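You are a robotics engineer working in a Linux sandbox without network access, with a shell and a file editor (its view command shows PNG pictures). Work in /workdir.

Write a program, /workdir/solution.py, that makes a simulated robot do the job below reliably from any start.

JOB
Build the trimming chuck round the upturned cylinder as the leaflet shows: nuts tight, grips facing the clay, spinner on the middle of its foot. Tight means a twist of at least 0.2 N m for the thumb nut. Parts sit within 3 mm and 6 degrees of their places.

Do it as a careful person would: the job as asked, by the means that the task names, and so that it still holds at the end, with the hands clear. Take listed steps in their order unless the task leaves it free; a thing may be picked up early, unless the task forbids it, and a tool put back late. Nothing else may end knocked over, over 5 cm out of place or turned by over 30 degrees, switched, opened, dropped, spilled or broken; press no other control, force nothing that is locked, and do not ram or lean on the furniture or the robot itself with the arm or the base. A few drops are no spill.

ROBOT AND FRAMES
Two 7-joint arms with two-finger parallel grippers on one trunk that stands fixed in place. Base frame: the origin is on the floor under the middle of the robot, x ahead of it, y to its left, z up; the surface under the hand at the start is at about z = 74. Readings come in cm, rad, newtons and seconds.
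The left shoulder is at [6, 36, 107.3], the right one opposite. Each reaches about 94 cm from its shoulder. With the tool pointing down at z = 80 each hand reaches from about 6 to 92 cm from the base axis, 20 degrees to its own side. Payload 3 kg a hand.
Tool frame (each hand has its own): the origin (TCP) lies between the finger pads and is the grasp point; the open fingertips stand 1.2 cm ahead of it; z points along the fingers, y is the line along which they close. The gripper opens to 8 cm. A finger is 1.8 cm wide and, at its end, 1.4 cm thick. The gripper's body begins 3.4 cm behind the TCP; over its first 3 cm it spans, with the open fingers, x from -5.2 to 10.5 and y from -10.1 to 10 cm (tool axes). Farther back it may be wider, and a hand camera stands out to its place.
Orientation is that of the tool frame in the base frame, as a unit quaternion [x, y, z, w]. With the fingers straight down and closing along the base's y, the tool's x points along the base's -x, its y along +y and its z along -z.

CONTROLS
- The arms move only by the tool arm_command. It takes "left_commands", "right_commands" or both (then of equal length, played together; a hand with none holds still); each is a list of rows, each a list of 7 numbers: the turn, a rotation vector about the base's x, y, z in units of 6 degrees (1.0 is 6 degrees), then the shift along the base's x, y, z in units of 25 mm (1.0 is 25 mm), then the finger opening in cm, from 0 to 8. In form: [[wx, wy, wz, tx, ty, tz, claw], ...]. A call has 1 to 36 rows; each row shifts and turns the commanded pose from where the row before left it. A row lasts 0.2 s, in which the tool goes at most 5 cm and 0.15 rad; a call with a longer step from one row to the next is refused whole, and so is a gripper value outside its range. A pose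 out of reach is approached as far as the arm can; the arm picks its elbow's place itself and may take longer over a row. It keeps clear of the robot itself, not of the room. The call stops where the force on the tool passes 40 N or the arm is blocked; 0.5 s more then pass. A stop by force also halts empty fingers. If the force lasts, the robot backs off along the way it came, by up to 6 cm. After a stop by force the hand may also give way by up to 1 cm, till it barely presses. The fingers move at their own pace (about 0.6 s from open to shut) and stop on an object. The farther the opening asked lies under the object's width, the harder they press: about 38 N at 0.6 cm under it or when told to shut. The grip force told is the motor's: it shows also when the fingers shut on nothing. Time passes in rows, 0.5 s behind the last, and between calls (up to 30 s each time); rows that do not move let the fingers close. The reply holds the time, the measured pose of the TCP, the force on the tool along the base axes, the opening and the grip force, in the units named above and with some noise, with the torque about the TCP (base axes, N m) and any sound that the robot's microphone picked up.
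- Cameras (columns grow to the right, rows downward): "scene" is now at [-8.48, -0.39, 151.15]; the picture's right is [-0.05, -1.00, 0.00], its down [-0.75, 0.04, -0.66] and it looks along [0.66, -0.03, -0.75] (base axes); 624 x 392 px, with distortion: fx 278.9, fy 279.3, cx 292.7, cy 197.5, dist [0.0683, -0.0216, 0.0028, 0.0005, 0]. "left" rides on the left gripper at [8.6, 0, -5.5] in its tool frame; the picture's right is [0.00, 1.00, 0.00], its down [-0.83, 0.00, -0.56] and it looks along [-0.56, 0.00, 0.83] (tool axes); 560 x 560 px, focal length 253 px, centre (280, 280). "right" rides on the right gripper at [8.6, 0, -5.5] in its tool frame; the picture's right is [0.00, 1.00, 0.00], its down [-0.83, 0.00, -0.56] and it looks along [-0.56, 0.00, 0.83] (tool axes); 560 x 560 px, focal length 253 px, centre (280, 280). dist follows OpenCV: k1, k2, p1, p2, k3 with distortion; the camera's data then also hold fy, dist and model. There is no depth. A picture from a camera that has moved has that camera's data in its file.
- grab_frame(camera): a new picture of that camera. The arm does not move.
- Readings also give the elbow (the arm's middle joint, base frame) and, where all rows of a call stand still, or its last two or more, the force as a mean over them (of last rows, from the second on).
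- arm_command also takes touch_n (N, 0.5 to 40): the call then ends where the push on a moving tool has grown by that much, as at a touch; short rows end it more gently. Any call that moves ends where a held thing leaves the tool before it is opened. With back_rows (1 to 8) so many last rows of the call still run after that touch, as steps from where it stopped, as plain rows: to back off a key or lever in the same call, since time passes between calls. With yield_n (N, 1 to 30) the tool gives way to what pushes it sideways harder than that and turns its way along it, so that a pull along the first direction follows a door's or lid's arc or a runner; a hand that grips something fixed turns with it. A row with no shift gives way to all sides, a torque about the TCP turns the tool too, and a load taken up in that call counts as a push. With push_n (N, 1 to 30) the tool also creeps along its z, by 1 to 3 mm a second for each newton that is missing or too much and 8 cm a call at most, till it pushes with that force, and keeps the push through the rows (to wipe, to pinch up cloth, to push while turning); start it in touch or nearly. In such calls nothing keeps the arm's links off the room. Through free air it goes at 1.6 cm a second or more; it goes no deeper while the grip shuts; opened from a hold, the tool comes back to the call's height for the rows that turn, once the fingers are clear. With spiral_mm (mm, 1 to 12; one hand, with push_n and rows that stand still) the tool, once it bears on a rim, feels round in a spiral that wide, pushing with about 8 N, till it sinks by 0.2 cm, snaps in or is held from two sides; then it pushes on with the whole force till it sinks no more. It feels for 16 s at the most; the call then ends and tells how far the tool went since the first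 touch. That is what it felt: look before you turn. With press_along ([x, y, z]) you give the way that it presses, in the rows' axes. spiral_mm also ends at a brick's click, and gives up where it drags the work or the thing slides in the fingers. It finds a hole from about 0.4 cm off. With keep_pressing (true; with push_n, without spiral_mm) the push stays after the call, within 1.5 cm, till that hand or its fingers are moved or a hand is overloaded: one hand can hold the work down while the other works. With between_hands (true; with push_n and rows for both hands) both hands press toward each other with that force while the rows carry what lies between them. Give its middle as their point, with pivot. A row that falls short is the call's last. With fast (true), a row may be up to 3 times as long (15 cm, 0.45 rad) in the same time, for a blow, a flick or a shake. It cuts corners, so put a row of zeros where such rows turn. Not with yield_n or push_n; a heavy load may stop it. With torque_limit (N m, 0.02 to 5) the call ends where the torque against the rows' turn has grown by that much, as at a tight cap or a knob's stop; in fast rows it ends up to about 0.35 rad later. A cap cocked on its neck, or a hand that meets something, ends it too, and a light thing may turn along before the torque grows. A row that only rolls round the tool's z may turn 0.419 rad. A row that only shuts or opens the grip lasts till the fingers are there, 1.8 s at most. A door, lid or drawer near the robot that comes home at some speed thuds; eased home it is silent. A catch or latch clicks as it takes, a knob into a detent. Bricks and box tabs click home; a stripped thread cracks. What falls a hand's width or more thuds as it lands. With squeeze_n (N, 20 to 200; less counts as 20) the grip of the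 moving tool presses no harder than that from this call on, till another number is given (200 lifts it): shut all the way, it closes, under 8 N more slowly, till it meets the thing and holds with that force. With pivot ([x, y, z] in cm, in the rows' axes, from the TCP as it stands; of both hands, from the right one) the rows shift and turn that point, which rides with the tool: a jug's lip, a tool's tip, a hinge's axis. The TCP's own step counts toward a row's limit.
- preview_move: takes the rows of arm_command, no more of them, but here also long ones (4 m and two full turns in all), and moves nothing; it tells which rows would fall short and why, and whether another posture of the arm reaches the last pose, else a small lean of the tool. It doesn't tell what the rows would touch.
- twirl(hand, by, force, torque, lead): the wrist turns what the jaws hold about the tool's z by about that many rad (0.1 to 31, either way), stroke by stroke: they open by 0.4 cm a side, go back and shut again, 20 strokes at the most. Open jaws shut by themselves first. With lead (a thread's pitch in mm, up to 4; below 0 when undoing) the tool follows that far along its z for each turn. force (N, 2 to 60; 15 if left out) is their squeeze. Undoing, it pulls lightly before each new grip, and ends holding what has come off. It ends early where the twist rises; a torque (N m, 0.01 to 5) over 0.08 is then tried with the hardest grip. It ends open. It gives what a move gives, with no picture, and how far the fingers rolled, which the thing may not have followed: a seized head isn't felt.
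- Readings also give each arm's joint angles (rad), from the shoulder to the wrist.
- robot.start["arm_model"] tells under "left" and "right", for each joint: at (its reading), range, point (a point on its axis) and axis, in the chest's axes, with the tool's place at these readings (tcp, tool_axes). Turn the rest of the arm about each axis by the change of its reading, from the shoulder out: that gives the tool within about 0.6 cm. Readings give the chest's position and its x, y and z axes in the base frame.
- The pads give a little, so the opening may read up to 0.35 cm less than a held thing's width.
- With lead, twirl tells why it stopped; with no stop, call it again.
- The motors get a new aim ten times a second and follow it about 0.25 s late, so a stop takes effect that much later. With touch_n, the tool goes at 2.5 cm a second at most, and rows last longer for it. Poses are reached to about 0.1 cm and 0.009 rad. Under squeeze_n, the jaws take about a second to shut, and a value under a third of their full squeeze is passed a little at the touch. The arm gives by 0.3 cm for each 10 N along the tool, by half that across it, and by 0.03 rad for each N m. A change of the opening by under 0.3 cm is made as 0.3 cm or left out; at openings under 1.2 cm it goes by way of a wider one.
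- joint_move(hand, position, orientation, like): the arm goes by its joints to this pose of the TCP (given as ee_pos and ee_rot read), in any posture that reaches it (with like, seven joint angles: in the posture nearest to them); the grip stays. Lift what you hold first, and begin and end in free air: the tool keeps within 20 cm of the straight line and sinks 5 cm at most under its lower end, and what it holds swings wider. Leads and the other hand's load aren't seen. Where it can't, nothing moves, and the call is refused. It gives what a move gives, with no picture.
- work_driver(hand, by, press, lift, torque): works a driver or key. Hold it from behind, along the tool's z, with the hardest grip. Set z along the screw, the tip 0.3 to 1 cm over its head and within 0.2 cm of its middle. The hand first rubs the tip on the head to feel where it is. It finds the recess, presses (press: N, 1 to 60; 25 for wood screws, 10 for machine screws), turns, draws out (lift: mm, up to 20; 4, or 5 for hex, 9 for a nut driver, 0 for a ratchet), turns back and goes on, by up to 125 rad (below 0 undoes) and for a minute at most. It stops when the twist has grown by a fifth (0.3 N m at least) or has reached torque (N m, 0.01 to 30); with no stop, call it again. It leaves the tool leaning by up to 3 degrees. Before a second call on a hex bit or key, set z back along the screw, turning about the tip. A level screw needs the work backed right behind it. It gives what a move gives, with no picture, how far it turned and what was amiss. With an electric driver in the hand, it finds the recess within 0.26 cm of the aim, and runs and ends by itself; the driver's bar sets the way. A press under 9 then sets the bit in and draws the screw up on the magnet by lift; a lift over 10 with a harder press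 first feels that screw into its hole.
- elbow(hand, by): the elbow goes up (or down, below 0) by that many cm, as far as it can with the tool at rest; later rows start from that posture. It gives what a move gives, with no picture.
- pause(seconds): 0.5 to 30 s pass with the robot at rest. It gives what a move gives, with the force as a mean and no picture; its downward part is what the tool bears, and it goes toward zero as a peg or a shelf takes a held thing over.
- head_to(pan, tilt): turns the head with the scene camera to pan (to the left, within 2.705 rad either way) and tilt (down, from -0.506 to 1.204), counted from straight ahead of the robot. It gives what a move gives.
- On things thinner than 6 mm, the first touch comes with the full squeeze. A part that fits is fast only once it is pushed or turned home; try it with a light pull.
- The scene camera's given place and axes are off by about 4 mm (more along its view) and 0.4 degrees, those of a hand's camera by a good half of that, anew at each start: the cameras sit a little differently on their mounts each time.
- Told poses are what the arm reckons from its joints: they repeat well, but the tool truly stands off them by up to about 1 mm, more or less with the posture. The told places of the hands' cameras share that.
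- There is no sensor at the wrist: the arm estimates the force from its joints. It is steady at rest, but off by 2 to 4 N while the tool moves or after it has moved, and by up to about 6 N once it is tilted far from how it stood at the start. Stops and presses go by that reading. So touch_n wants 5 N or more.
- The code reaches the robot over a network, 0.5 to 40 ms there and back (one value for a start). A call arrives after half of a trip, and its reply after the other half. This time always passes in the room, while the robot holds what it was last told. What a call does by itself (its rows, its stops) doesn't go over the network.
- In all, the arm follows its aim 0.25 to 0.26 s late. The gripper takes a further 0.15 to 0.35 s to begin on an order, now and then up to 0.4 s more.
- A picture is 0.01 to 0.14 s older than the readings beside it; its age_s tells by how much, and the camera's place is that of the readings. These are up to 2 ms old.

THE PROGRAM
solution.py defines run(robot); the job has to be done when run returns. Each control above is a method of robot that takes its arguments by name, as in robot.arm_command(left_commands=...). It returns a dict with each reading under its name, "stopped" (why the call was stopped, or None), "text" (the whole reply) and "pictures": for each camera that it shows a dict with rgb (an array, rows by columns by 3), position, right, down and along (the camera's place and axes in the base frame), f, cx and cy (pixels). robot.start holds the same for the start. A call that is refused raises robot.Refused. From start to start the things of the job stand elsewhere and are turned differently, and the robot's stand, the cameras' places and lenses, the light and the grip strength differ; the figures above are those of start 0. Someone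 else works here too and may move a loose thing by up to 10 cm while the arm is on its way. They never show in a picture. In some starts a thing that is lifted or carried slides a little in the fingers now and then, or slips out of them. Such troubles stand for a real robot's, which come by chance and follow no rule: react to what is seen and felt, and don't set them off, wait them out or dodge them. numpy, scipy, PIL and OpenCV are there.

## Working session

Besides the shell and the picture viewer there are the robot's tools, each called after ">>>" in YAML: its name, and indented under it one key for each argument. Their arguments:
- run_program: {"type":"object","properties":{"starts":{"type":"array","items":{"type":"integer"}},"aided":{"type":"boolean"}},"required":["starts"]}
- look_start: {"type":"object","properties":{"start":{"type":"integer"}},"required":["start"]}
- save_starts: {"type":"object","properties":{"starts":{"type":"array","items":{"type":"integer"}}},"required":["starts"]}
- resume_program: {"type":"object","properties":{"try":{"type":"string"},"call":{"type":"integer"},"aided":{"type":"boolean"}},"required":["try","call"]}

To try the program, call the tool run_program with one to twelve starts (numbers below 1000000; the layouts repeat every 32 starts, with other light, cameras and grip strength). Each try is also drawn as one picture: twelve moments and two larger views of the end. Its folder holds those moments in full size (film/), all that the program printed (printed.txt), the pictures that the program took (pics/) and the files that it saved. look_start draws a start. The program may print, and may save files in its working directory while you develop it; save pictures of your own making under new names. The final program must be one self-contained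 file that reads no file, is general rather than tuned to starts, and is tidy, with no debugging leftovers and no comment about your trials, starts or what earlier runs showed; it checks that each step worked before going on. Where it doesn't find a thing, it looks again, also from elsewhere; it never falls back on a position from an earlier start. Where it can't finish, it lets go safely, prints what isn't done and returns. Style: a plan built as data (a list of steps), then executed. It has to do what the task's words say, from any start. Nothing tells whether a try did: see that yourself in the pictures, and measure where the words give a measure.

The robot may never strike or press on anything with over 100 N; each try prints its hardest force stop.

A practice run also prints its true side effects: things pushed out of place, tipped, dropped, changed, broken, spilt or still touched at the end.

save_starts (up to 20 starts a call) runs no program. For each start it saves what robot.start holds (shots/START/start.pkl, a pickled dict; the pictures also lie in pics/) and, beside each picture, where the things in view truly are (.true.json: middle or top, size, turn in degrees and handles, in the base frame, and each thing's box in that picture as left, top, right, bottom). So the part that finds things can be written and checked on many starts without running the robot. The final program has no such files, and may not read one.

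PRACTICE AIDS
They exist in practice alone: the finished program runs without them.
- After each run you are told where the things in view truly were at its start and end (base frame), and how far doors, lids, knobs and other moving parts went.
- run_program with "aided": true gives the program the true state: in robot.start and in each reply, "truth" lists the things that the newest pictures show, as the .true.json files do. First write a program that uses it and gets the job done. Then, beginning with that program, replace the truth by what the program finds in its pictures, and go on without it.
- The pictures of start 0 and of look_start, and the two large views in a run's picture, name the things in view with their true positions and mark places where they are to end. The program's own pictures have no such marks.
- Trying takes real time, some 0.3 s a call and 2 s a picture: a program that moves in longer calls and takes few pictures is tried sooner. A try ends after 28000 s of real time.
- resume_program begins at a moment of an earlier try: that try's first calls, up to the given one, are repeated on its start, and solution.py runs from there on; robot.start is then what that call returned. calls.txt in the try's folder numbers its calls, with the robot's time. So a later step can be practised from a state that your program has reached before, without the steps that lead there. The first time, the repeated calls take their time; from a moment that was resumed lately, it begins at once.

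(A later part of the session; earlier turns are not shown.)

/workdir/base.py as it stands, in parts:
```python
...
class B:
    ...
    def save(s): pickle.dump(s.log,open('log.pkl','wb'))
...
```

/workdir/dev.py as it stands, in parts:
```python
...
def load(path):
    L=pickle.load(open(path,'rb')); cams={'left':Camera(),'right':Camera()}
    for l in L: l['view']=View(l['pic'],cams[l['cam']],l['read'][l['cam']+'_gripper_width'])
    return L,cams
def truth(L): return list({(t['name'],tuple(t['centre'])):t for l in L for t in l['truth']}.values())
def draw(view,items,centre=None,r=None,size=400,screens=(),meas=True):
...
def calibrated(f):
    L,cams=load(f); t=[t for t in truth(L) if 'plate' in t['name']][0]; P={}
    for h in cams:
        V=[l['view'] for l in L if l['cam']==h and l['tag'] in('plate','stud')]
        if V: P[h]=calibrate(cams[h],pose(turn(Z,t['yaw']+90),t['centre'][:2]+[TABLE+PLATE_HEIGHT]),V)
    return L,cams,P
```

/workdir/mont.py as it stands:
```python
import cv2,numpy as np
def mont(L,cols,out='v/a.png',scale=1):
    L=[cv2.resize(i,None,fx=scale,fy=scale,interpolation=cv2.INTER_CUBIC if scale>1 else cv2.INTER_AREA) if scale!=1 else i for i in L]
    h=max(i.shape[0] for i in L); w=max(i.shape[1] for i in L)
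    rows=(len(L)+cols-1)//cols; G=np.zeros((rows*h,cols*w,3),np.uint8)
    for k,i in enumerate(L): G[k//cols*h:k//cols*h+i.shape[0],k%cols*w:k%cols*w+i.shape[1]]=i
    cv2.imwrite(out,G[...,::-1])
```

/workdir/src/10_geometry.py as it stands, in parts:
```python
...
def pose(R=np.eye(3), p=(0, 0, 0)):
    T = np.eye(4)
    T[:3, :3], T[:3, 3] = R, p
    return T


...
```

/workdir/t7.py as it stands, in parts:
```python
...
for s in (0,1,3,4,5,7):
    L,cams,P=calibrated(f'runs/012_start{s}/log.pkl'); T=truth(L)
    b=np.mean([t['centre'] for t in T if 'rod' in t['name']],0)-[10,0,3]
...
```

```bash
cd /workdir; cat src/20_things.py; cat src/30_vision.py
```

```text
# ------------------------------------------------------------- the things and the gripper

TABLE = 74.0
BOARD_HEIGHT = 0.9
PLATE_HEIGHT, PLATE_RADIUS = 2.19, 11.5
STUD_RADIUS, STUD_HEIGHT = 9.4, 3.0
WAYS = (0, 120, -120)


# The plate's origin is the middle of its top, and its x runs through a stud and through a
# corner of the forty-sided rings that are engraved on it.
DISC = prism(PLATE_RADIUS, -PLATE_HEIGHT, 0, 48)
WAY = [prism(0.3, 0, STUD_HEIGHT, 20, STUD_RADIUS)] + [box((4.5, 10.7), (y - 0.25, y + 0.25), (0, 0.38))
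                                                      for y in (1.63, -1.63)]
PLATE = Shape([DISC] + [Solid(s.corners @ turn(Z, a).T) for a in WAYS for s in WAY], 'steel', step=0.5)
RINGS = Shape([DISC], None, [(circle(r, 0, 40), LINE, 1) for r in np.arange(4.49, 11, 1.5)], 0.35, marks_only=True)
BOARD = Shape([box((-13.5, 13.5), (-10.5, 10.5), (-BOARD_HEIGHT, 0))], 'wood', step=1.0)
RACK = box((8.5, 11.5), (-8.6, 8.6), (0, 1.8))
PEGS = [box((-9.9, -9.1), (y - 0.4, y + 0.4), (0, 0.9)) for y in (-6.5, 0, 6.5)]
ROD_SLOTS = [pose(p=(10, y, 3)) for y in (-6.5, 0, 6.5)]
LEAFLET = Shape([Solid(lattice((-9.7, 9.7), (-20, 20), [0]), lattice([0], (-20, 20), [26.6]))], step=1.5)

SLIDER = Shape([box((-3.4, 3.4), (-1.3, 1.3), (-0.9, 0.9))], 'blue',
               [(circle(0.43, 0.9, 12, 2.0), HOLE, 1), (square(1.45, 0.9, -2.0), HOLE, 1),
                (circle(0.43, -0.9, 12, 2.0), HOLE, -1), (square(1.28, -0.9, -2.0), HOLE, -1)])
NUT = Shape([prism(1.3, -0.38, 0.74, 10), prism(0.85, -0.74, -0.38, 24)], 'yellow',
            [(circle(0.34, 0.74, 12), HOLE, 1), (circle(0.34, -0.74, 12), HOLE, -1)], step=0.2)
CUSHION = Shape([prism(2.88, -0.48, 0.48)], 'black')
ROD = Shape([box((-0.6, 0.6), (-0.6, 0.6), (-3, 3))], step=0.2)
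CYLINDER = Shape([Solid(circle(2.7, -4.25), circle(2.7, 3.7), circle(2.5, 4.25))], 'clay',
                 [(circle(2.25, -4.25, 30), HOLE, -1)], step=0.4)
GRIP = Shape([box((-0.5, 1.9), (-1.2, 1.2), (-1, 1)),
              Solid(lattice((-0.5, -1.4), (-1, 1), (-0.92, 0.92)), lattice([-1.9], (-1, 1), (-0.42, 0.42)))], 'red',
             [(square(1.3, -1, 0.7), HOLE, -1)], step=0.2)
SPINNER = Shape([prism(1.87, -0.67, 0.52), prism(0.91, 0.52, 0.7, 24)], 'yellow')

CAMERA_MOUNT = pose(turn(Y, -34.23) @ turn(Z, 90), (8.57, 0, -5.46))
FINGER = [box((-0.9, 0.9), (0, 1.4), (-0.9, 1.2)),
          Solid(lattice((-0.9, 0.9), (0.7, 1.6), [-0.6]), lattice((-1.1, 1.1), (1.2, 2.8), [-3.4]))]
PALM = Solid(lattice((-1.9, 1.9), (-10.1, 10.1), [-3.4]), lattice((-3.2, 3.2), (-10.3, 10.3), [-10]))


def finger_solids(width):
    return [s.at(pose(R) @ pose(p=width / 2 * Y)) for s in FINGER for R in (np.eye(3), turn(Z, 180))]


# --------------------------------------------------------------------------------- vision

def ramp(value, low, high):
    return np.clip((value - low) / (high - low), 0, 1)


# Colour classes from a = log(red / green), b = log(blue / green) and log brightness, all
# counted from the grey of the table.
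COLOURS = {
    'blue': lambda a, b, light: ramp(b - a, 0.25, 0.55),
    'red': lambda a, b, light: ramp(a + 0.2 * np.minimum(b + 0.3, 0), 0.35, 0.6),
    'yellow': lambda a, b, light: ramp(-b - 1.5 * a, 0.1, 0.25) * ramp(-b, 0.05, 0.2),
    'wood': lambda a, b, light: ramp(-b, 0.14, 0.22) * ramp(-b, 0.6, 0.45) * ramp(a, 0.5, 0.35),
    'clay': lambda a, b, light: ramp(a - b, 0.07, 0.13) * ramp(a - b, 0.46, 0.36),
    'black': lambda a, b, light: ramp(light, -0.25, -0.5) * ramp(b, 0, 0.05) * ramp(b - a, 0.35, 0.22),
    'steel': lambda a, b, light: ramp(b - a, 0.03, 0.07) * ramp(b - a, 0.35, 0.22),
    'purple': lambda a, b, light: ramp(np.minimum(a, b), 0.15, 0.3),
    None: lambda a, b, light: 0 * a,
}


class Camera:
    """What is learnt about a hand camera: its colour cast and how it truly sits on its mount."""

    def __init__(self):
        self.mount = np.eye(4)
        self.casts = []


class View:
    """One picture of a hand camera, with the pose of the tool that took it."""

    def __init__(self, picture, camera, width):
        axes = np.c_[picture['right'], picture['down'], picture['along']]
        self.told = pose(Rotation.from_matrix(axes).as_matrix(), picture['position'])
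        self.tool = self.told @ inverse(CAMERA_MOUNT)
        self.camera = camera
        self.f, self.middle = picture['f'], np.array([picture['cx'], picture['cy']]) - 0.5
        self.rgb = cv2.GaussianBlur(picture['rgb'].astype(np.float32), (0, 0), 0.6)
        self.hand = [s.at(self.tool) for s in finger_solids(width) + [PALM]]
        self.maps = {}
        camera.casts.append(np.median(self.chroma()[:330:4, ::4, :2], (0, 1)))

    @property
    def frame(self):
        return self.told @ self.camera.mount

    @property
    def eye(self):
        return self.frame[:3, 3]

    def chroma(self):
        log = np.log(cv2.GaussianBlur(self.rgb, (0, 0), 0.5) + 4)
        light = log[..., 1] - np.median(log[:330:4, ::4, 1])
        return np.dstack([log[..., 0] - log[..., 1], log[..., 2] - log[..., 1], light])

    def colour(self, name):
        if name not in self.maps:
            a, b, light = np.moveaxis(self.chroma(), 2, 0)
            cast = np.median(self.camera.casts[:6], 0)
            self.maps[name] = COLOURS[name](a - cast[0], b - cast[1], light).astype(np.float32)
        return self.maps[name]

    def edges(self, spread):
        """Edge strength in eight directions, spread over so many pixels."""
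        if spread not in self.maps:
            log = np.log(cv2.GaussianBlur(self.rgb, (0, 0), 0.7) + 20)
            gx, gy = (cv2.Sobel(log, cv2.CV_32F, *order, scale=1 / 8) for order in ((1, 0), (0, 1)))
            xx, xy, yy = (gx * gx).mean(2), (gx * gy).mean(2), (gy * gy).mean(2)
            size, way = np.sqrt(xx + yy), np.arctan2(2 * xy, xx - yy)
            strength = size ** 2 / (size ** 2 + 0.025 ** 2)
            disc = cv2.getStructuringElement(cv2.MORPH_ELLIPSE, (2 * spread + 1,) * 2)
            self.maps[spread] = np.array([
                cv2.dilate((255 * strength * ramp(np.cos(way - k * np.pi / 4), 0.5, 0.9)).astype(np.uint8), disc)
                for k in range(8)])
        return self.maps[spread]

    def project(self, points):
        local = apply(inverse(self.frame), points)
        depth = np.maximum(local[..., 2], 0.01)
        return local[..., :2] / depth[..., None] * self.f + self.middle, depth

    def inside(self, pixels):
        return ((pixels > 4) & (pixels < 2 * self.middle - 4)).all(-1)

    def sees(self, points, screens=()):
        """Which points lie in the picture with neither the hand nor a screen before them."""
        seen, eye = self.inside(self.project(points)[0]), self.eye
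        middle = points.mean(0)
        size, ray = norm(points - middle).max(), middle - eye
        for solid in itertools.chain(self.hand, screens):
            nearest = eye + ray * np.clip((solid.centre - eye) @ ray / (ray @ ray), 0, 1)
            if norm(solid.centre - nearest) < solid.radius + size:
                seen &= ~solid.hides(eye, points + 0.12 * unit(eye - points), 0.03)
        return seen

    def sample(self, image, pixels):
        pixels = np.clip(pixels, -9, 2000).astype(np.float32)
        return cv2.remap(image, pixels, None, cv2.INTER_LINEAR, borderMode=cv2.BORDER_REPLICATE)


Trace = namedtuple('Trace', 'points pixels normal pull sort outline weight')


def trace(shape, T, view, screens=()):
    """The edge points that a shape in pose T shows in a view.

    normal points across the edge in the picture; pull is the shift along it per cm of motion.
    """
    eye, points = view.eye, apply(T, shape.rim)
    along, one, two, out = np.moveaxis(shape.vectors @ T[:3, :3].T, 1, 0)
    ray = unit(eye - points)
    facing = np.sort([(one * ray).sum(1), (two * ray).sum(1)], 0)
    outline = (facing[0] <= 0) & (facing[1] > 0) & (shape.sort <= CREASE)
    keep = outline | (shape.sort == CREASE) & (facing[0] > 0.1) | (shape.sort > CREASE) & (facing[0] > 0.25)
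    plane = np.cross(ray, along)
    visible_length = shape.length * norm(plane)
    plane = unit(plane) * np.sign((plane * out).sum(1))[:, None]
    keep[keep] = view.sees(points[keep], screens) if keep.any() else False
    if len(shape.solids) > 1:
        for solid in shape.at(T):
            keep[keep] = ~solid.hides(eye, points[keep] + 0.03 * (ray + plane)[keep], -0.01)
            some = keep & outline
            outline[some] = ~solid.hides(eye, points[some] + 0.1 * plane[some] - 30 * ray[some], -0.01)
    pixels, depth = view.project(points[keep])
    across = (plane[keep] @ view.frame[:3, :3])[:, :2]
    pull = plane[keep] * (view.f / depth / np.maximum(norm(across), 0.1))[:, None]
    weight = np.minimum(visible_length[keep] * view.f / depth / 5, 1)
    return Trace(points[keep], pixels, unit(across), pull, shape.sort[keep], outline[keep], weight)


def measure(shape, view, edge, reach):
    """Offset in pixels of the likeliest edge within reach of each traced point, and how clear it is."""
    steps = span(reach + 2, 0.5)
    across = edge.pixels[:, None] + steps[:, None] * edge.normal[:, None]
    along = edge.normal[:, None, ::-1] * [1, -1]
    strip = sum(view.sample(view.rgb, across + k * along) for k in (-1.2, 0, 1.2)) / 3
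    strip /= strip.mean((1, 2), keepdims=True) + 20
    slope = strip[:, 5:-3] - strip[:, 3:-5]
    size = np.sqrt((slope ** 2).mean(2))
    grey = strip.mean(2)
    line = edge.sort == LINE
    size[line] = np.maximum((grey[:, :-8] + grey[:, 8:]) / 2 - grey[:, 4:-4], 0)[line]
    trust = np.ones_like(size)
    hole = edge.sort == HOLE
    trust[hole] = np.where(slope.mean(2) > 0, 1, 0.25)[hole]
    if shape.colour not in (None, 'steel'):
        tint = view.sample(view.colour(shape.colour), across)
        inner, outer = tint[:, :-8], tint[:, 8:]
        trust[edge.outline] = (0.3 + 0.4 * inner + 0.3 * np.maximum(inner - outer, 0))[edge.outline]
    steps = steps[4:-4]
    peak = np.zeros(size.shape, bool)
    peak[:, 1:-1] = (size[:, 1:-1] >= size[:, :-2]) & (size[:, 1:-1] > size[:, 2:])
    merit = peak * trust * size / (size + 0.06) * np.exp(-(steps / reach) ** 2)
    rows, best = np.arange(len(size)), merit.argmax(1).clip(1, len(steps) - 2)
    before, top, after = (size[rows, best + k] for k in (-1, 0, 1))
    offset = steps[best] + 0.25 * np.clip((before - after) / (before - 2 * top + after - 1e-9), -1, 1)
    return offset, peak[rows, best] * trust[rows, best] * top ** 2 / (top ** 2 + 0.02 ** 2)


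def sightings(shape, T, views, screens, slack):
    """Per view: the traced edges, their measured offsets and their weights in a fit."""
    for view in views:
        edge = trace(shape, T, view, screens)
        if len(edge.points) > 5:
            reach = np.clip(slack * np.median(norm(edge.pull)), 2, 14)
            offset, clear = measure(shape, view, edge, reach)
            yield view, edge, offset, edge.weight * clear, reach


FREE = (1, 1, 1, 15, 15, 15)
LEVEL = (1, 1, 0.02, 0.2, 0.2, 15)


def fit(shape, T, views, screens=(), sigma=FREE, axes=np.eye(3), slack=0.5):
    """Refine a pose.  sigma says how far it may be off along and about the given axes."""
    start, change = T, np.zeros(7)
    prior = np.diag(1 / np.r_[sigma, 0.25] ** 2)
    for share in (1, 1, 0.7, 0.5, 0.3, 0.15, 0, 0):
        rows = []
        for _, edge, offset, weight, reach in sightings(shape, T, views, screens, share * slack):
            lever = np.cross(edge.points - T[:3, 3], edge.pull) * np.radians(1)
            rows.append(np.c_[edge.pull @ axes, lever @ axes, edge.outline, offset - change[6] * edge.outline,
                              weight, np.full(len(offset), reach)])
        if not rows:
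            break
        J, offset, weight, reach = np.split(np.vstack(rows), [7, 8, 9], 1)
        step = np.zeros(7)
        for tolerance in (0.6, 0.4, 0.25):
            robust = weight / (1 + ((offset - J @ step[:, None]) / (tolerance * reach)) ** 2) ** 2 / (0.4 * reach) ** 2
            step = np.linalg.solve(J.T @ (robust * J) + prior, (J.T @ (robust * offset))[:, 0] - prior @ change)
        change += step
        T = pose(spin(axes @ change[3:6]) @ start[:3, :3], start[:3, 3] + axes @ change[:3])
    return T


def match(shape, T, views, screens=()):
    """How well the pictures bear out a pose: about 1 if they do, 0 or less if not; None if unseen."""
    gain = outline = tint = tinted = 0.0
    for view, edge, offset, weight, _ in sightings(shape, T, views, screens, 0):
        doubt = np.where(edge.outline | (edge.sort > CREASE), 0.35, 0.15)
        gain += (weight * np.exp(-(offset / 1.1) ** 2) - doubt * edge.weight).sum()
        outline += edge.weight[edge.outline | (edge.sort == LINE)].sum()
        skin = apply(T, shape.skin)
        skin = skin[((shape.normals @ T[:3, :3].T) * unit(view.eye - skin)).sum(1) > 0.2]
        skin = skin[view.sees(skin, screens)]
        if len(skin):
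            tint += view.sample(view.colour(shape.colour), view.project(skin)[0][:, None]).mean() * weight.sum()
            tinted += weight.sum()
    if outline < 4:
        return None
    lacking = max(0, 0.7 - tint / (tinted + 1e-6)) if shape.colour not in (None, 'steel') else 0
    return gain / outline - lacking


def sweep(shape, R, centres, views, screens=(), slack=0.2):
    """A quick, rough match for one orientation at many places near each other."""
    middle = centres.mean(0)
    total, count = np.zeros(len(centres)), 1e-6
    for view in views:
        edge = trace(shape, pose(R, middle), view, screens)
        if len(edge.points) < 6:
            continue
        some = np.random.default_rng(0).permutation(len(edge.points))[:90]
        edge = Trace(*(field[some] for field in edge))
        spread = int(np.clip(round(slack * np.median(norm(edge.pull))), 1, 4))
        pixels = view.project(centres[:, None] - middle + edge.points)[0]
        column, row = np.moveaxis(pixels.round().astype(int).clip(0, len(view.rgb) - 1), 2, 0)
        way = np.round(np.arctan2(edge.normal[:, 1], edge.normal[:, 0]) / (np.pi / 8)).astype(int) % 8
        value = view.edges(spread)[way, row, column] / 255
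        if shape.colour:
            inner, outer = (view.sample(view.colour(shape.colour), pixels + side * (spread + 1) * edge.normal)
                            for side in (-1, 1))
            value += edge.outline * (inner - 0.7 * outer)
        total += (value - 0.3) @ edge.weight
        count += edge.weight[edge.outline].sum()
    return total / count


def colour_map(colour, points, views, screens=()):
    """How much each point is of a colour, over all views that show it; nearer views count more."""
    total, count = np.zeros(len(points)), np.full(len(points), 1e-9)
    for view in views:
        pixels, depth = view.project(points)
        column, row = pixels.round().astype(int).clip(0, len(view.rgb) - 1).T
        weight = view.sees(points, screens) / norm(points - view.eye) ** 4
        total += weight * view.colour(colour)[row, column]
        count += weight
    return total / count


def calibrate(camera, plate, views):
    """Find how a camera sits on its mount, from views of the plate's rings.  Returns the plate's pose."""
    change = np.zeros(10)
    prior = np.diag(1 / np.array([0.3, 0.3, 0.3, 0.3, 0.3, 0.3, 1, 1, 0.06, 1]) ** 2)
    camera.mount, start = np.eye(4), plate
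    for slack in (0.5, 0.5, 0.4, 0.3, 0.2, 0.1, 0, 0):
        rows = []
        for view, edge, offset, weight, reach in sightings(RINGS, plate, views, PLATE.at(plate)[1:], slack):
            R = view.frame[:3, :3]
            lever = np.cross(edge.points - view.eye, edge.pull) * np.radians(1)
            yaw = np.cross(edge.points - plate[:3, 3], edge.pull) @ Z * np.radians(1)
            rows.append(np.c_[-edge.pull @ R, -lever @ R, edge.pull, yaw, offset, weight, np.full(len(offset), reach)])
        J, offset, weight, reach = np.split(np.vstack(rows), [10, 11, 12], 1)
        step = np.zeros(10)
        for tolerance in (0.8, 0.4, 0.25):
            robust = weight / (1 + ((offset - J @ step[:, None]) / (tolerance * reach)) ** 2) ** 2 / (0.6 * reach) ** 2
            step = np.linalg.solve(J.T @ (robust * J) + prior, (J.T @ (robust * offset))[:, 0] - prior @ change)
        change += step
        camera.mount, plate = pose(spin(change[3:6]), change[:3]), shifted(start, change[6:9]) @ pose(turn(Z, change[9]))
    return plate
```

```bash
cd /workdir; cat dev.py; cat base.py
```

```text
import glob,pickle,json,time,sys,os
for f in sorted(glob.glob('/workdir/src/[0-8]*.py')): exec(compile(open(f).read(),f,'exec'))
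from mont import mont
np.set_printoptions(precision=2,suppress=True,linewidth=200)
def load(path):
    L=pickle.load(open(path,'rb')); cams={'left':Camera(),'right':Camera()}
    for l in L: l['view']=View(l['pic'],cams[l['cam']],l['read'][l['cam']+'_gripper_width'])
    return L,cams
def truth(L): return list({(t['name'],tuple(t['centre'])):t for l in L for t in l['truth']}.values())
def draw(view,items,centre=None,r=None,size=400,screens=(),meas=True):
    if centre is None: c=np.array([279.5,279.5]); r=280
    else:
        c,z=view.project(np.array(centre)); r=r*view.f/z
    k=size/(2*r); M=np.array([[k,0,size/2-k*c[0]],[0,k,size/2-k*c[1]]])
    im=cv2.warpAffine(view.rgb,M,(size,size),flags=cv2.INTER_CUBIC).clip(0,255).astype(np.uint8)
    for shape,T in items:
        e=trace(shape,T,view,screens)
        if len(e.points)==0: continue
        for p,o,s in zip(e.pixels,e.outline,e.sort):
            q=(M[:,:2]@p+M[:,2])*16; cv2.circle(im,(int(q[0]),int(q[1])),14,(0,255,0) if o else (255,0,255) if s>1 else (0,255,255),-1,cv2.LINE_AA,4)
    return im
def label(im,t): cv2.putText(im,t,(3,14),0,.45,(255,255,255),1,cv2.LINE_AA); return im
SH=dict(slider=SLIDER,nut=NUT,rod=ROD,grip=GRIP,spinner=SPINNER,cushion=CUSHION,cyl=CYLINDER)
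def kind_of(n): return ([k for k in SH if k in n]+[None])[0]
def calibrated(f):
    L,cams=load(f); t=[t for t in truth(L) if 'plate' in t['name']][0]; P={}
    for h in cams:
        V=[l['view'] for l in L if l['cam']==h and l['tag'] in('plate','stud')]
        if V: P[h]=calibrate(cams[h],pose(turn(Z,t['yaw']+90),t['centre'][:2]+[TABLE+PLATE_HEIGHT]),V)
    return L,cams,P
import numpy as np, time, pickle, json
from scipy.spatial.transform import Rotation as Rot
def Rz(a): return Rot.from_euler('z',a,degrees=True).as_matrix()
def Ry(a): return Rot.from_euler('y',a,degrees=True).as_matrix()
def Rx(a): return Rot.from_euler('x',a,degrees=True).as_matrix()
DOWN=np.diag([-1.,1,-1])
class B:
    def __init__(s,robot):
        s.robot=robot; s.r=robot.start; s.g={'left':8,'right':8}; s.log=[]; s.cmd={}
        if 'left_ee_pos' not in s.r: s.r=robot.pause(seconds=0.5)
        for h in s.g: s.g[h]=8 if s.r[h+'_finger_force']<3 and s.r[h+'_gripper_width']>7.8 else (0 if s.r[h+'_finger_force']>3 else s.r[h+'_gripper_width'])
    def pose(s,h): return np.array(s.r[h+'_ee_pos']),Rot.from_quat(s.r[h+'_ee_rot']).as_matrix()
    def go(s,h,p=None,R=None,g=None,step=3,still=1,tag='',**kw):
        p0,R0=s.pose(h)
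        c=s.cmd.get(h)
        if c is not None and np.linalg.norm(c[0]-p0)<.15: p0,R0=c[0]*.7+p0*.3,c[1]
        if p is None:p=p0
        if R is None:R=R0
        if g is not None: s.g[h]=g
        g=s.g[h]
        w=Rot.from_matrix(R@R0.T).as_rotvec(); d=np.array(p)-p0
        n=int(max(1,np.ceil(np.linalg.norm(d)/step),np.ceil(np.linalg.norm(w)/0.14)))
        rows=[list(w/n/np.radians(6))+list(d/n/2.5)+[g]]*n+[[0]*6+[g]]*still
        s.r=s.robot.arm_command(**{h+'_commands':rows},**kw)
        s.cmd[h]=None if s.r['stopped'] or 'push_n' in kw else (np.array(p,float),R)
        s.show(h,tag,p,R)
    def show(s,h,tag='',p=None,R=None):
        r=s.r; p1,R1=s.pose(h)
        e='' if p is None else f'err {np.round(p1-p,2)} {np.round(np.degrees(Rot.from_matrix(R1@R.T).as_rotvec()),1)}'
        extra={k:v for k,v in r.items() if not (k.startswith(('left','right','chest','head')) or k in('text','t','truth','pictures','stopped'))}
        if tag or r['stopped']: print(tag,h[0],r['t'],p1,e,'F',r[h+'_wrist_force'],'T',r[h+'_ft_torque'],'w',r[h+'_gripper_width'],r[h+'_finger_force'],(r['stopped'] or '')[:110],{k:v for k,v in extra.items() if not k.startswith('stop')} or '')
    def look(s,h,tag=''):
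        r=s.robot.grab_frame(camera=h)
        s.log.append(dict(tag=tag,cam=h,pic=r['pictures'][h],truth=r.get('truth'),read={k:v for k,v in s.r.items() if k not in('pictures','truth')}))
        return r
    def save(s): pickle.dump(s.log,open('log.pkl','wb'))
    def truth(s,h,name):
        r=s.look(h,'t_'+name); print('  TRUTH',[(t['name'][-6:],t['centre'],t['yaw'],t['tilt']) for t in r['truth'] if name in t['name']])
    def call(s,h,name,**kw):
        s.r=getattr(s.robot,name)(**kw); s.cmd[h]=None; s.show(h,name)
def Y(a,p=0): return Rz(a)@Ry(p)@DOWN
def U(a): return np.array([np.cos(np.radians(a)),np.sin(np.radians(a)),0])
Z=np.array([0,0,1.])
```

```bash
cd /workdir; python3 -c "
exec(open('dev.py').read())
L,cams=load('runs/012_start4/log.pkl')
for t in truth(L): print(t)
print([ (l['tag'],l['cam']) for l in L])
print(L[0]['read'].keys())
print({k:v for k,v in L[0]['pic'].items() if k!='rgb'})
ims=[draw(l['view'],[],size=440) for l in L if l['tag']=='survey']
im=np.vstack([np.hstack(ims[:4]),np.hstack(ims[4:8])])
from PIL import Image
Image.fromarray(im).save('v/a.png')
"; cat mont.py; cat tab.py
```

```text
{'name': 'chuck plate', 'centre': [65.5, 13.0, 76.6], 'size': [23.0, 22.9, 5.2], 'yaw': -90.0, 'tilt': 0, 'foot_top_z': [74.0, 79.2]}
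{'name': 'chuck slider', 'centre': [46.1, 47.4, 74.9], 'size': [6.8, 2.6, 1.8], 'yaw': 36.0, 'tilt': 0, 'foot_top_z': [74.0, 75.8]}
{'name': 'chuck rod', 'centre': [76.0, 46.0, 77.9], 'size': [1.2, 1.2, 6.0], 'yaw': -90.0, 'tilt': 0, 'foot_top_z': [74.9, 80.9]}
{'name': 'rubber grip', 'centre': [40.9, -21.0, 75.0], 'size': [3.8, 2.4, 2.0], 'yaw': -36.0, 'tilt': 0, 'foot_top_z': [74.0, 76.0]}
{'name': 'chuck slider', 'centre': [66.0, 39.5, 75.8], 'size': [6.8, 2.6, 1.8], 'yaw': 0.0, 'tilt': 0, 'foot_top_z': [74.9, 76.7]}
{'name': 'chuck rod', 'centre': [76.0, 39.5, 77.9], 'size': [1.2, 1.2, 6.0], 'yaw': -90.0, 'tilt': 0, 'foot_top_z': [74.9, 80.9]}
{'name': 'rubber grip', 'centre': [58.9, -2.0, 75.6], 'size': [3.8, 2.4, 2.0], 'yaw': -63.0, 'tilt': 21, 'foot_top_z': [73.9, 77.3]}
{'name': 'chuck slider', 'centre': [65.8, 46.0, 75.8], 'size': [6.8, 2.6, 1.8], 'yaw': -47.0, 'tilt': 0, 'foot_top_z': [74.9, 76.7]}
{'name': 'chuck rod', 'centre': [76.0, 33.0, 77.9], 'size': [1.2, 1.2, 6.0], 'yaw': -90.0, 'tilt': 0, 'foot_top_z': [74.9, 80.9]}
{'name': 'rubber grip', 'centre': [66.4, -32.2, 75.0], 'size': [3.8, 2.4, 2.0], 'yaw': 136.0, 'tilt': 0, 'foot_top_z': [74.0, 76.0]}
{'name': 'rim cushion', 'centre': [56.9, -13.2, 75.4], 'size': [5.8, 5.8, 1.0], 'yaw': -88.0, 'tilt': 0, 'foot_top_z': [74.9, 75.9]}
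{'name': 'leather-hard cylinder', 'centre': [86.7, -18.2, 76.7], 'size': [5.4, 5.4, 8.5], 'yaw': 92.0, 'tilt': 90, 'foot_top_z': [73.6, 79.7]}
{'name': 'trimming spinner', 'centre': [66.5, -18.5, 75.6], 'size': [3.8, 3.8, 1.4], 'yaw': -90.0, 'tilt': 0, 'foot_top_z': [74.9, 76.2]}
{'name': 'thumb nut', 'centre': [88.5, 45.1, 74.7], 'size': [2.5, 2.6, 1.5], 'yaw': -18.0, 'tilt': 0, 'foot_top_z': [74.0, 75.5]}
{'name': 'thumb nut', 'centre': [44.3, 40.5, 74.7], 'size': [2.5, 2.6, 1.5], 'yaw': -177.0, 'tilt': 0, 'foot_top_z': [74.0, 75.5]}
{'name': 'thumb nut', 'centre': [61.8, 57.3, 74.7], 'size': [2.5, 2.6, 1.5], 'yaw': -168.0, 'tilt': 0, 'foot_top_z': [74.0, 75.5]}
[('survey', 'left'), ('survey', 'left'), ('survey', 'left'), ('survey', 'left'), ('plate', 'left'), ('plate', 'left'), ('plate', 'left'), ('plate', 'left'), ('close thumb nut [44.3, 40.5, 74.7]', 'left'), ('close thumb nut [44.3, 40.5, 74.7]', 'left'), ('close chuck slider [46.1, 47.4, 74.9]', 'left'), ('close chuck slider [46.1, 47.4, 74.9]', 'left'), ('close thumb nut [61.8, 57.3, 74.7]', 'left'), ('close thumb nut [61.8, 57.3, 74.7]', 'left'), ('close chuck slider [65.8, 46.0, 75.8]', 'left'), ('close chuck slider [65.8, 46.0, 75.8]', 'left'), ('close chuck slider [66.0, 39.5, 75.8]', 'left'), ('close chuck slider [66.0, 39.5, 75.8]', 'left'), ('close chuck rod [76.0, 46.0, 77.9]', 'left'), ('close chuck rod [76.0, 39.5, 77.9]', 'left'), ('close chuck rod [76.0, 33.0, 77.9]', 'left'), ('close thumb nut [88.5, 45.1, 74.7]', 'left'), ('close thumb nut [88.5, 45.1, 74.7]', 'left'), ('survey', 'right'), ('survey', 'right'), ('survey', 'right'), ('survey', 'right'), ('plate', 'right'), ('plate', 'right'), ('plate', 'right'), ('plate', 'right'), ('close rubber grip [40.9, -21.0, 75.0]', 'right'), ('close rubber grip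 [40.9, -21.0, 75.0]', 'right'), ('close rim cushion [56.9, -13.2, 75.4]', 'right'), ('close rim cushion [56.9, -13.2, 75.4]', 'right'), ('close rubber grip [58.9, -2.0, 75.6]', 'right'), ('close rubber grip [58.9, -2.0, 75.6]', 'right'), ('close rubber grip [66.4, -32.2, 75.0]', 'right'), ('close rubber grip [66.4, -32.2, 75.0]', 'right'), ('close trimming spinner [66.5, -18.5, 75.6]', 'right'), ('close trimming spinner [66.5, -18.5, 75.6]', 'right'), ('close leather-hard cylinder [86.7, -18.2, 76.7]', 'right'), ('close leather-hard cylinder [86.7, -18.2, 76.7]', 'right')]
dict_keys(['stopped', 'text', 't', 'left_ee_pos', 'left_ee_rot', 'left_wrist_force', 'left_ft_torque', 'left_gripper_width', 'left_finger_force', 'left_joint angles', 'left_elbow', 'right_ee_pos', 'right_ee_rot', 'right_wrist_force', 'right_ft_torque', 'right_gripper_width', 'right_finger_force', 'right_joint angles', 'right_elbow', "left joints allow a turn about the tool's z of", 'chest position', 'chest axes', 'head pan, tilt'])
{'position': array([ 37.42,  22.  , 107.42]), 'right': array([-0.,  1.,  0.]), 'down': array([0.82, 0.  , 0.57]), 'along': array([ 0.57,  0.  , -0.82]), 'f': 252.8, 'cx': 280.0, 'cy': 280.0, 'age_s': 0.04}
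import cv2,numpy as np
def mont(L,cols,out='v/a.png',scale=1):
    L=[cv2.resize(i,None,fx=scale,fy=scale,interpolation=cv2.INTER_CUBIC if scale>1 else cv2.INTER_AREA) if scale!=1 else i for i in L]
    h=max(i.shape[0] for i in L); w=max(i.shape[1] for i in L)
    rows=(len(L)+cols-1)//cols; G=np.zeros((rows*h,cols*w,3),np.uint8)
    for k,i in enumerate(L): G[k//cols*h:k//cols*h+i.shape[0],k%cols*w:k%cols*w+i.shape[1]]=i
    cv2.imwrite(out,G[...,::-1])
import json,glob,sys,collections
D=collections.defaultdict(list)
for s in range(int(sys.argv[1]),int(sys.argv[2])):
    seen={}
    for c in ['scene','left','right']:
        for t in json.load(open(f'shots/{s}/pics/000_{c}.true.json'))['things']:
            seen[(t['name'],tuple(t['centre']))]=t
    for t in seen.values():
        D[t['name']].append((s,t['centre'],t['size'],t['yaw'],t['tilt'],t['foot_top_z'],{k:v for k,v in t.items() if k not in('name','centre','size','yaw','tilt','foot_top_z','box')}))
for n,L in D.items():
    print(n)
    for l in L: print('  ',*l)
```

View /workdir/v/a.png

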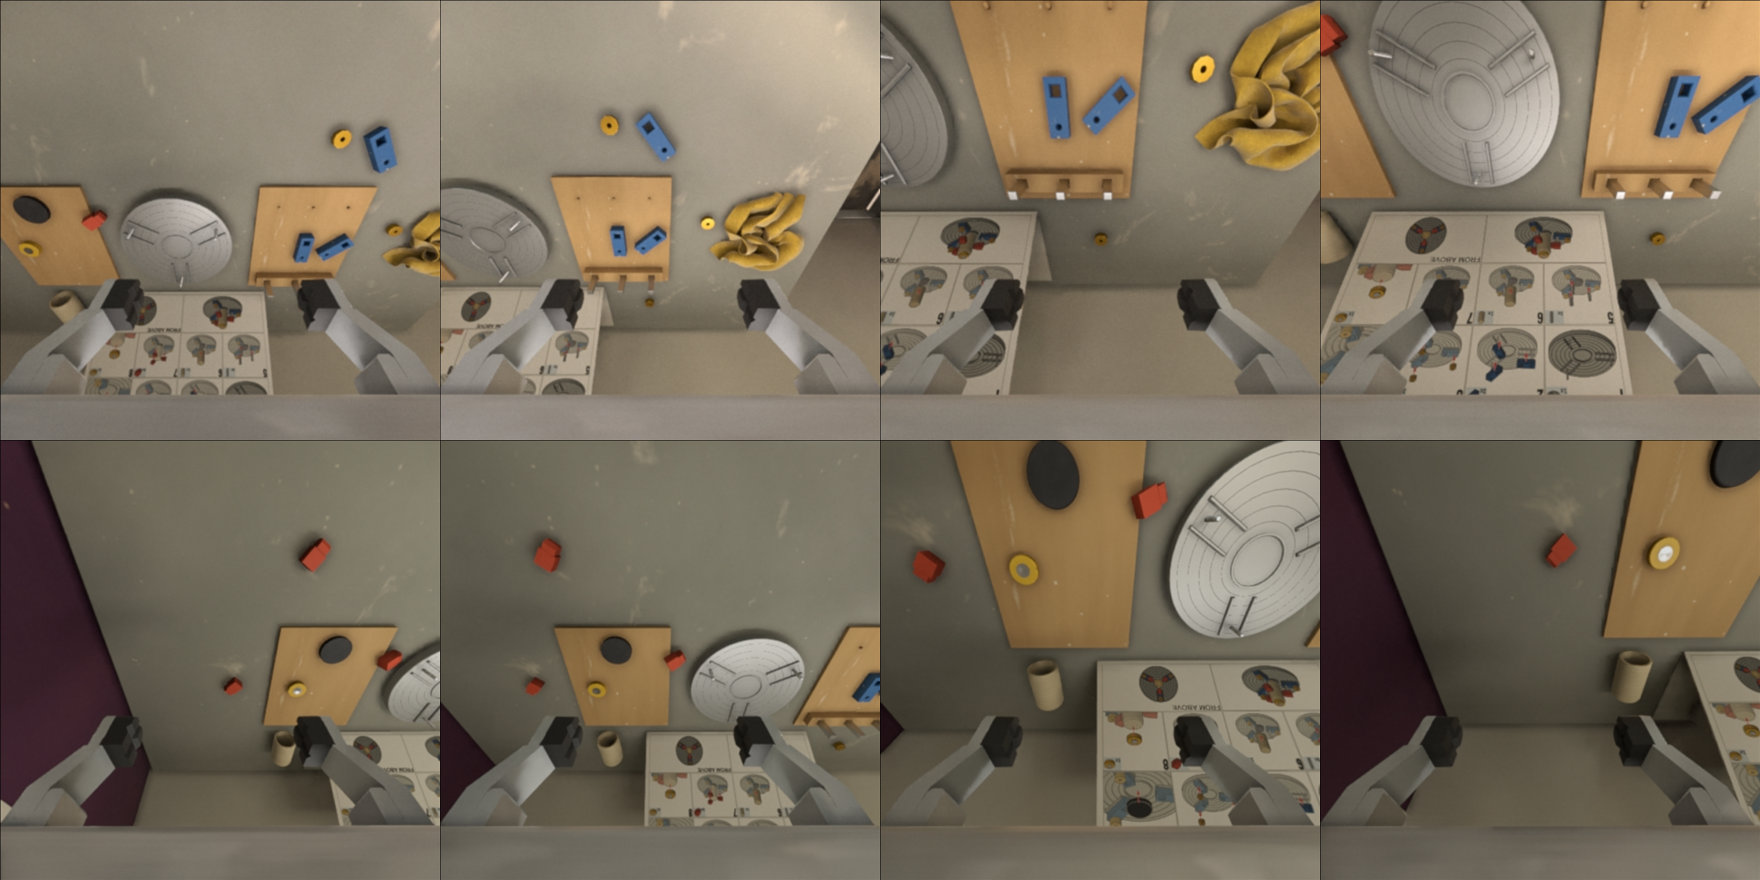

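View /workdir/start0/pics/000_scene.png

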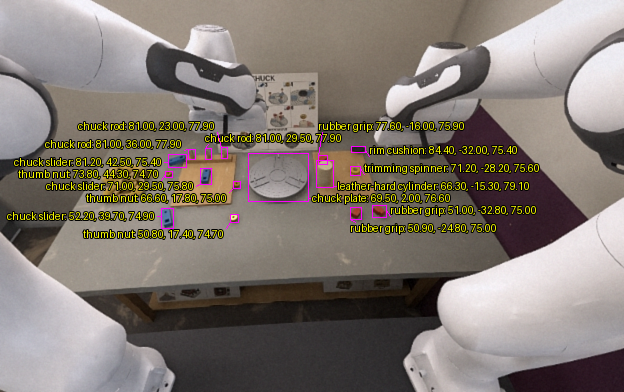

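```bash
cd /workdir; python3 - <<'E'
import json
for s in range(16):
    seen={}
    for c in ['scene','left','right']:
        for t in json.load(open(f'shots/{s}/pics/000_{c}.true.json'))['things']:
            seen[(t['name'],tuple(t['centre']))]=t
    L=sorted(seen.values(),key=lambda t:t['name'])
    print(s,len(L),'; '.join(f"{t['name'].split()[-1][:3]} {t['centre'][0]:.0f},{t['centre'][1]:.0f},{t['centre'][2]:.1f}"+(f" y{t['yaw']:.0f}" if t['tilt'] or 'plate' in t['name'] else '')+(f" T{t['tilt']}" if t['tilt'] else '') for t in L if 'rod' not in t['name']), '| rod', [t['centre'][:2] for t in L if 'rod' in t['name']][:1])
E
```

```text
0 16 pla 70,2,76.6 y-93; sli 52,40,74.9; sli 71,30,75.8; sli 81,42,75.4 y104 T9; cyl 66,-15,79.1; cus 84,-32,75.4 y-67 T19; gri 51,-25,75.0; gri 78,-16,75.9; gri 51,-33,75.0; nut 51,17,74.7; nut 67,18,75.0 y137 T18; nut 74,44,74.7; spi 71,-28,75.6 | rod [[81.0, 36.0]]
1 16 pla 70,4,76.6 y-88; sli 91,38,74.9; sli 71,30,75.8; sli 65,24,75.8; cyl 63,-28,79.1; cus 56,-40,74.5; gri 71,-35,75.5 y125 T19; gri 78,-12,75.5 y-167 T26; gri 76,-35,75.5 y90 T19; nut 68,44,74.7; nut 79,44,74.7; nut 52,30,74.7; spi 72,-28,75.6 | rod [[81.0, 36.0]]
2 16 pla 66,9,76.6 y-98; sli 90,34,74.9; sli 66,34,75.8; sli 66,51,74.9; cyl 77,-18,79.1; cus 82,-31,74.5; gri 64,-15,75.9; gri 55,-15,75.9; gri 40,-12,75.0; nut 73,46,75.2 y174 T90; nut 50,34,74.7; nut 69,30,75.6; spi 65,-23,75.6 | rod [[76.0, 41.0]]
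3 16 pla 68,20,76.6 y-86; sli 37,52,74.9; sli 66,44,75.8; sli 50,42,74.9; cyl 75,-12,79.1; cus 72,2,75.4; gri 65,-1,75.9; gri 73,-19,75.9; gri 48,-22,75.0; nut 72,42,75.6; nut 47,27,74.7; nut 68,61,74.7; spi 66,-14,75.6 | rod [[76.0, 51.0]]
4 16 pla 66,13,76.6 y-90; sli 46,47,74.9; sli 66,40,75.8; sli 66,46,75.8; cyl 87,-18,76.7 y92 T90; cus 57,-13,75.4; gri 41,-21,75.0; gri 59,-2,75.6 y-63 T21; gri 66,-32,75.0; nut 88,45,74.7; nut 44,40,74.7; nut 62,57,74.7; spi 66,-18,75.6 | rod [[76.0, 46.0]]
5 16 pla 65,2,76.6 y-85; sli 55,41,75.7 y99 T13; sli 66,30,75.8; sli 76,47,74.9; cyl 71,-17,79.1; cus 47,-18,74.5; gri 59,-31,75.9; gri 58,-16,75.9; gri 76,-33,75.9; nut 69,42,75.2 y-91 T90; nut 45,31,74.7; nut 86,37,74.7; spi 66,-28,75.6 | rod [[76.0, 36.0]]
6 16 pla 64,16,76.6 y-88; sli 67,51,75.8; sli 66,44,75.8; sli 48,35,74.9; cyl 65,-4,79.1; cus 42,-6,74.5; gri 48,-22,75.0; gri 73,-26,75.0; gri 81,-16,75.6 y139 T20; nut 67,32,74.7; nut 74,60,74.7; nut 46,31,74.7; spi 66,-14,75.6 | rod [[76.0, 51.0]]
7 16 pla 72,4,76.6 y-94; sli 53,18,74.9; sli 71,30,75.8; sli 72,45,74.9; cyl 53,-35,78.2; cus 64,-16,75.4; gri 80,-33,75.9; gri 73,-11,75.0; gri 80,-11,75.2 y-1 T90; nut 64,22,75.6; nut 93,42,74.7; nut 55,43,74.7; spi 72,-28,75.6 | rod [[81.0, 36.0]]
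8 16 pla 66,-7,76.6 y-90; sli 68,32,75.5 y-128 T10; sli 66,20,75.8; sli 46,19,74.9; cyl 76,-23,79.1; cus 79,-39,75.4; gri 70,-53,75.0; gri 60,-36,75.9; gri 55,-50,75.0; nut 63,7,74.7; nut 46,34,74.7; nut 82,35,74.7; spi 66,-38,75.6 | rod [[76.0, 26.0]]
9 16 pla 72,18,76.6 y-96; sli 47,50,74.9; sli 70,44,75.8; sli 85,45,75.4 y148 T9; cyl 55,-6,78.7 y-27 T11; cus 58,-20,75.3 y-133 T17; gri 87,-15,75.2 y113 T90; gri 78,-14,75.9; gri 79,-2,75.9; boa 70,44,75.3; nut 75,59,74.7; nut 51,43,74.7; nut 59,47,75.6; boa 71,-8,74.4; spi 72,-14,75.6 | rod [[79.5, 37.4]]
10 16 pla 66,-1,76.6 y-89; sli 47,9,74.9; sli 66,24,75.8; sli 64,15,75.8; cyl 79,-32,79.1; cus 57,-40,75.2 y-99 T16; gri 60,-17,75.6 y-66 T22; gri 61,-47,75.0; gri 40,-25,75.0; nut 65,34,75.6; nut 61,43,74.7; nut 71,41,74.7; spi 66,-34,75.6 | rod [[76.0, 31.0]]
11 16 pla 70,20,76.6 y-89; sli 68,57,75.5 y71 T9; sli 71,44,75.8; sli 72,36,75.8; cyl 80,-17,79.1; cus 82,-8,75.4; gri 78,2,75.9; gri 60,-15,75.9; gri 52,-2,75.0; nut 52,31,74.7; nut 63,47,75.6; nut 51,57,74.7; spi 72,-14,75.6 | rod [[81.0, 51.0]]
12 16 pla 68,11,76.6 y-94; sli 85,48,74.9; sli 66,40,75.8; sli 76,58,74.9; cyl 74,-30,76.7 y-176 T90; cus 63,-26,75.0 y-81 T10; gri 52,15,75.0; gri 62,-14,75.9; gri 66,-6,75.9; nut 59,27,74.7; nut 70,31,75.6; nut 61,56,74.7; spi 66,-18,75.6 | rod [[76.0, 46.0]]
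13 16 pla 66,13,76.6 y-97; sli 49,45,74.9; sli 66,40,75.8; sli 72,55,74.9; cyl 40,-10,78.2; cus 70,-6,75.4; gri 89,-13,75.0; gri 58,-22,75.9; gri 72,-32,75.0; nut 59,38,75.6; nut 61,56,74.7; nut 53,30,75.6; spi 66,-18,75.6 | rod [[76.0, 46.0]]
14 16 pla 70,13,76.6 y-90; sli 75,52,75.4 y134 T9; sli 71,39,75.8; sli 55,20,74.9; cyl 83,-20,79.1; cus 56,-16,75.1 y-171 T14; gri 65,-2,75.7 y-144 T28; gri 62,-16,75.9; gri 80,-29,75.0; nut 54,49,74.7; nut 94,40,74.7; nut 59,43,75.6; spi 70,-18,75.6 | rod [[81.3, 45.3]]
15 16 pla 73,1,76.6 y-92; sli 94,40,74.9; sli 71,30,75.8; sli 72,45,74.9; cyl 77,-41,76.7 y-175 T90; cus 46,-25,74.5; gri 53,-34,75.0; gri 89,-24,75.0; gri 77,-26,75.9; nut 52,31,74.7; nut 58,48,74.7; nut 68,38,75.6; spi 72,-28,75.6 | rod [[81.0, 36.0]]
```

```bash
cd /workdir
python3 - <<'E'
exec(open('dev.py').read())
ims=[]
for s in (0,1,3,7):
    L,cams,P=calibrated(f'runs/012_start{s}/log.pkl')
    for l in [l for l in L if 'slider' in l['tag']][1::2]:
        c=eval(l['tag'][l['tag'].index('['):])
        ims.append(draw(l['view'],[],c,4.2,330))
mont(ims,4)
E
```

```text
(no output)
```

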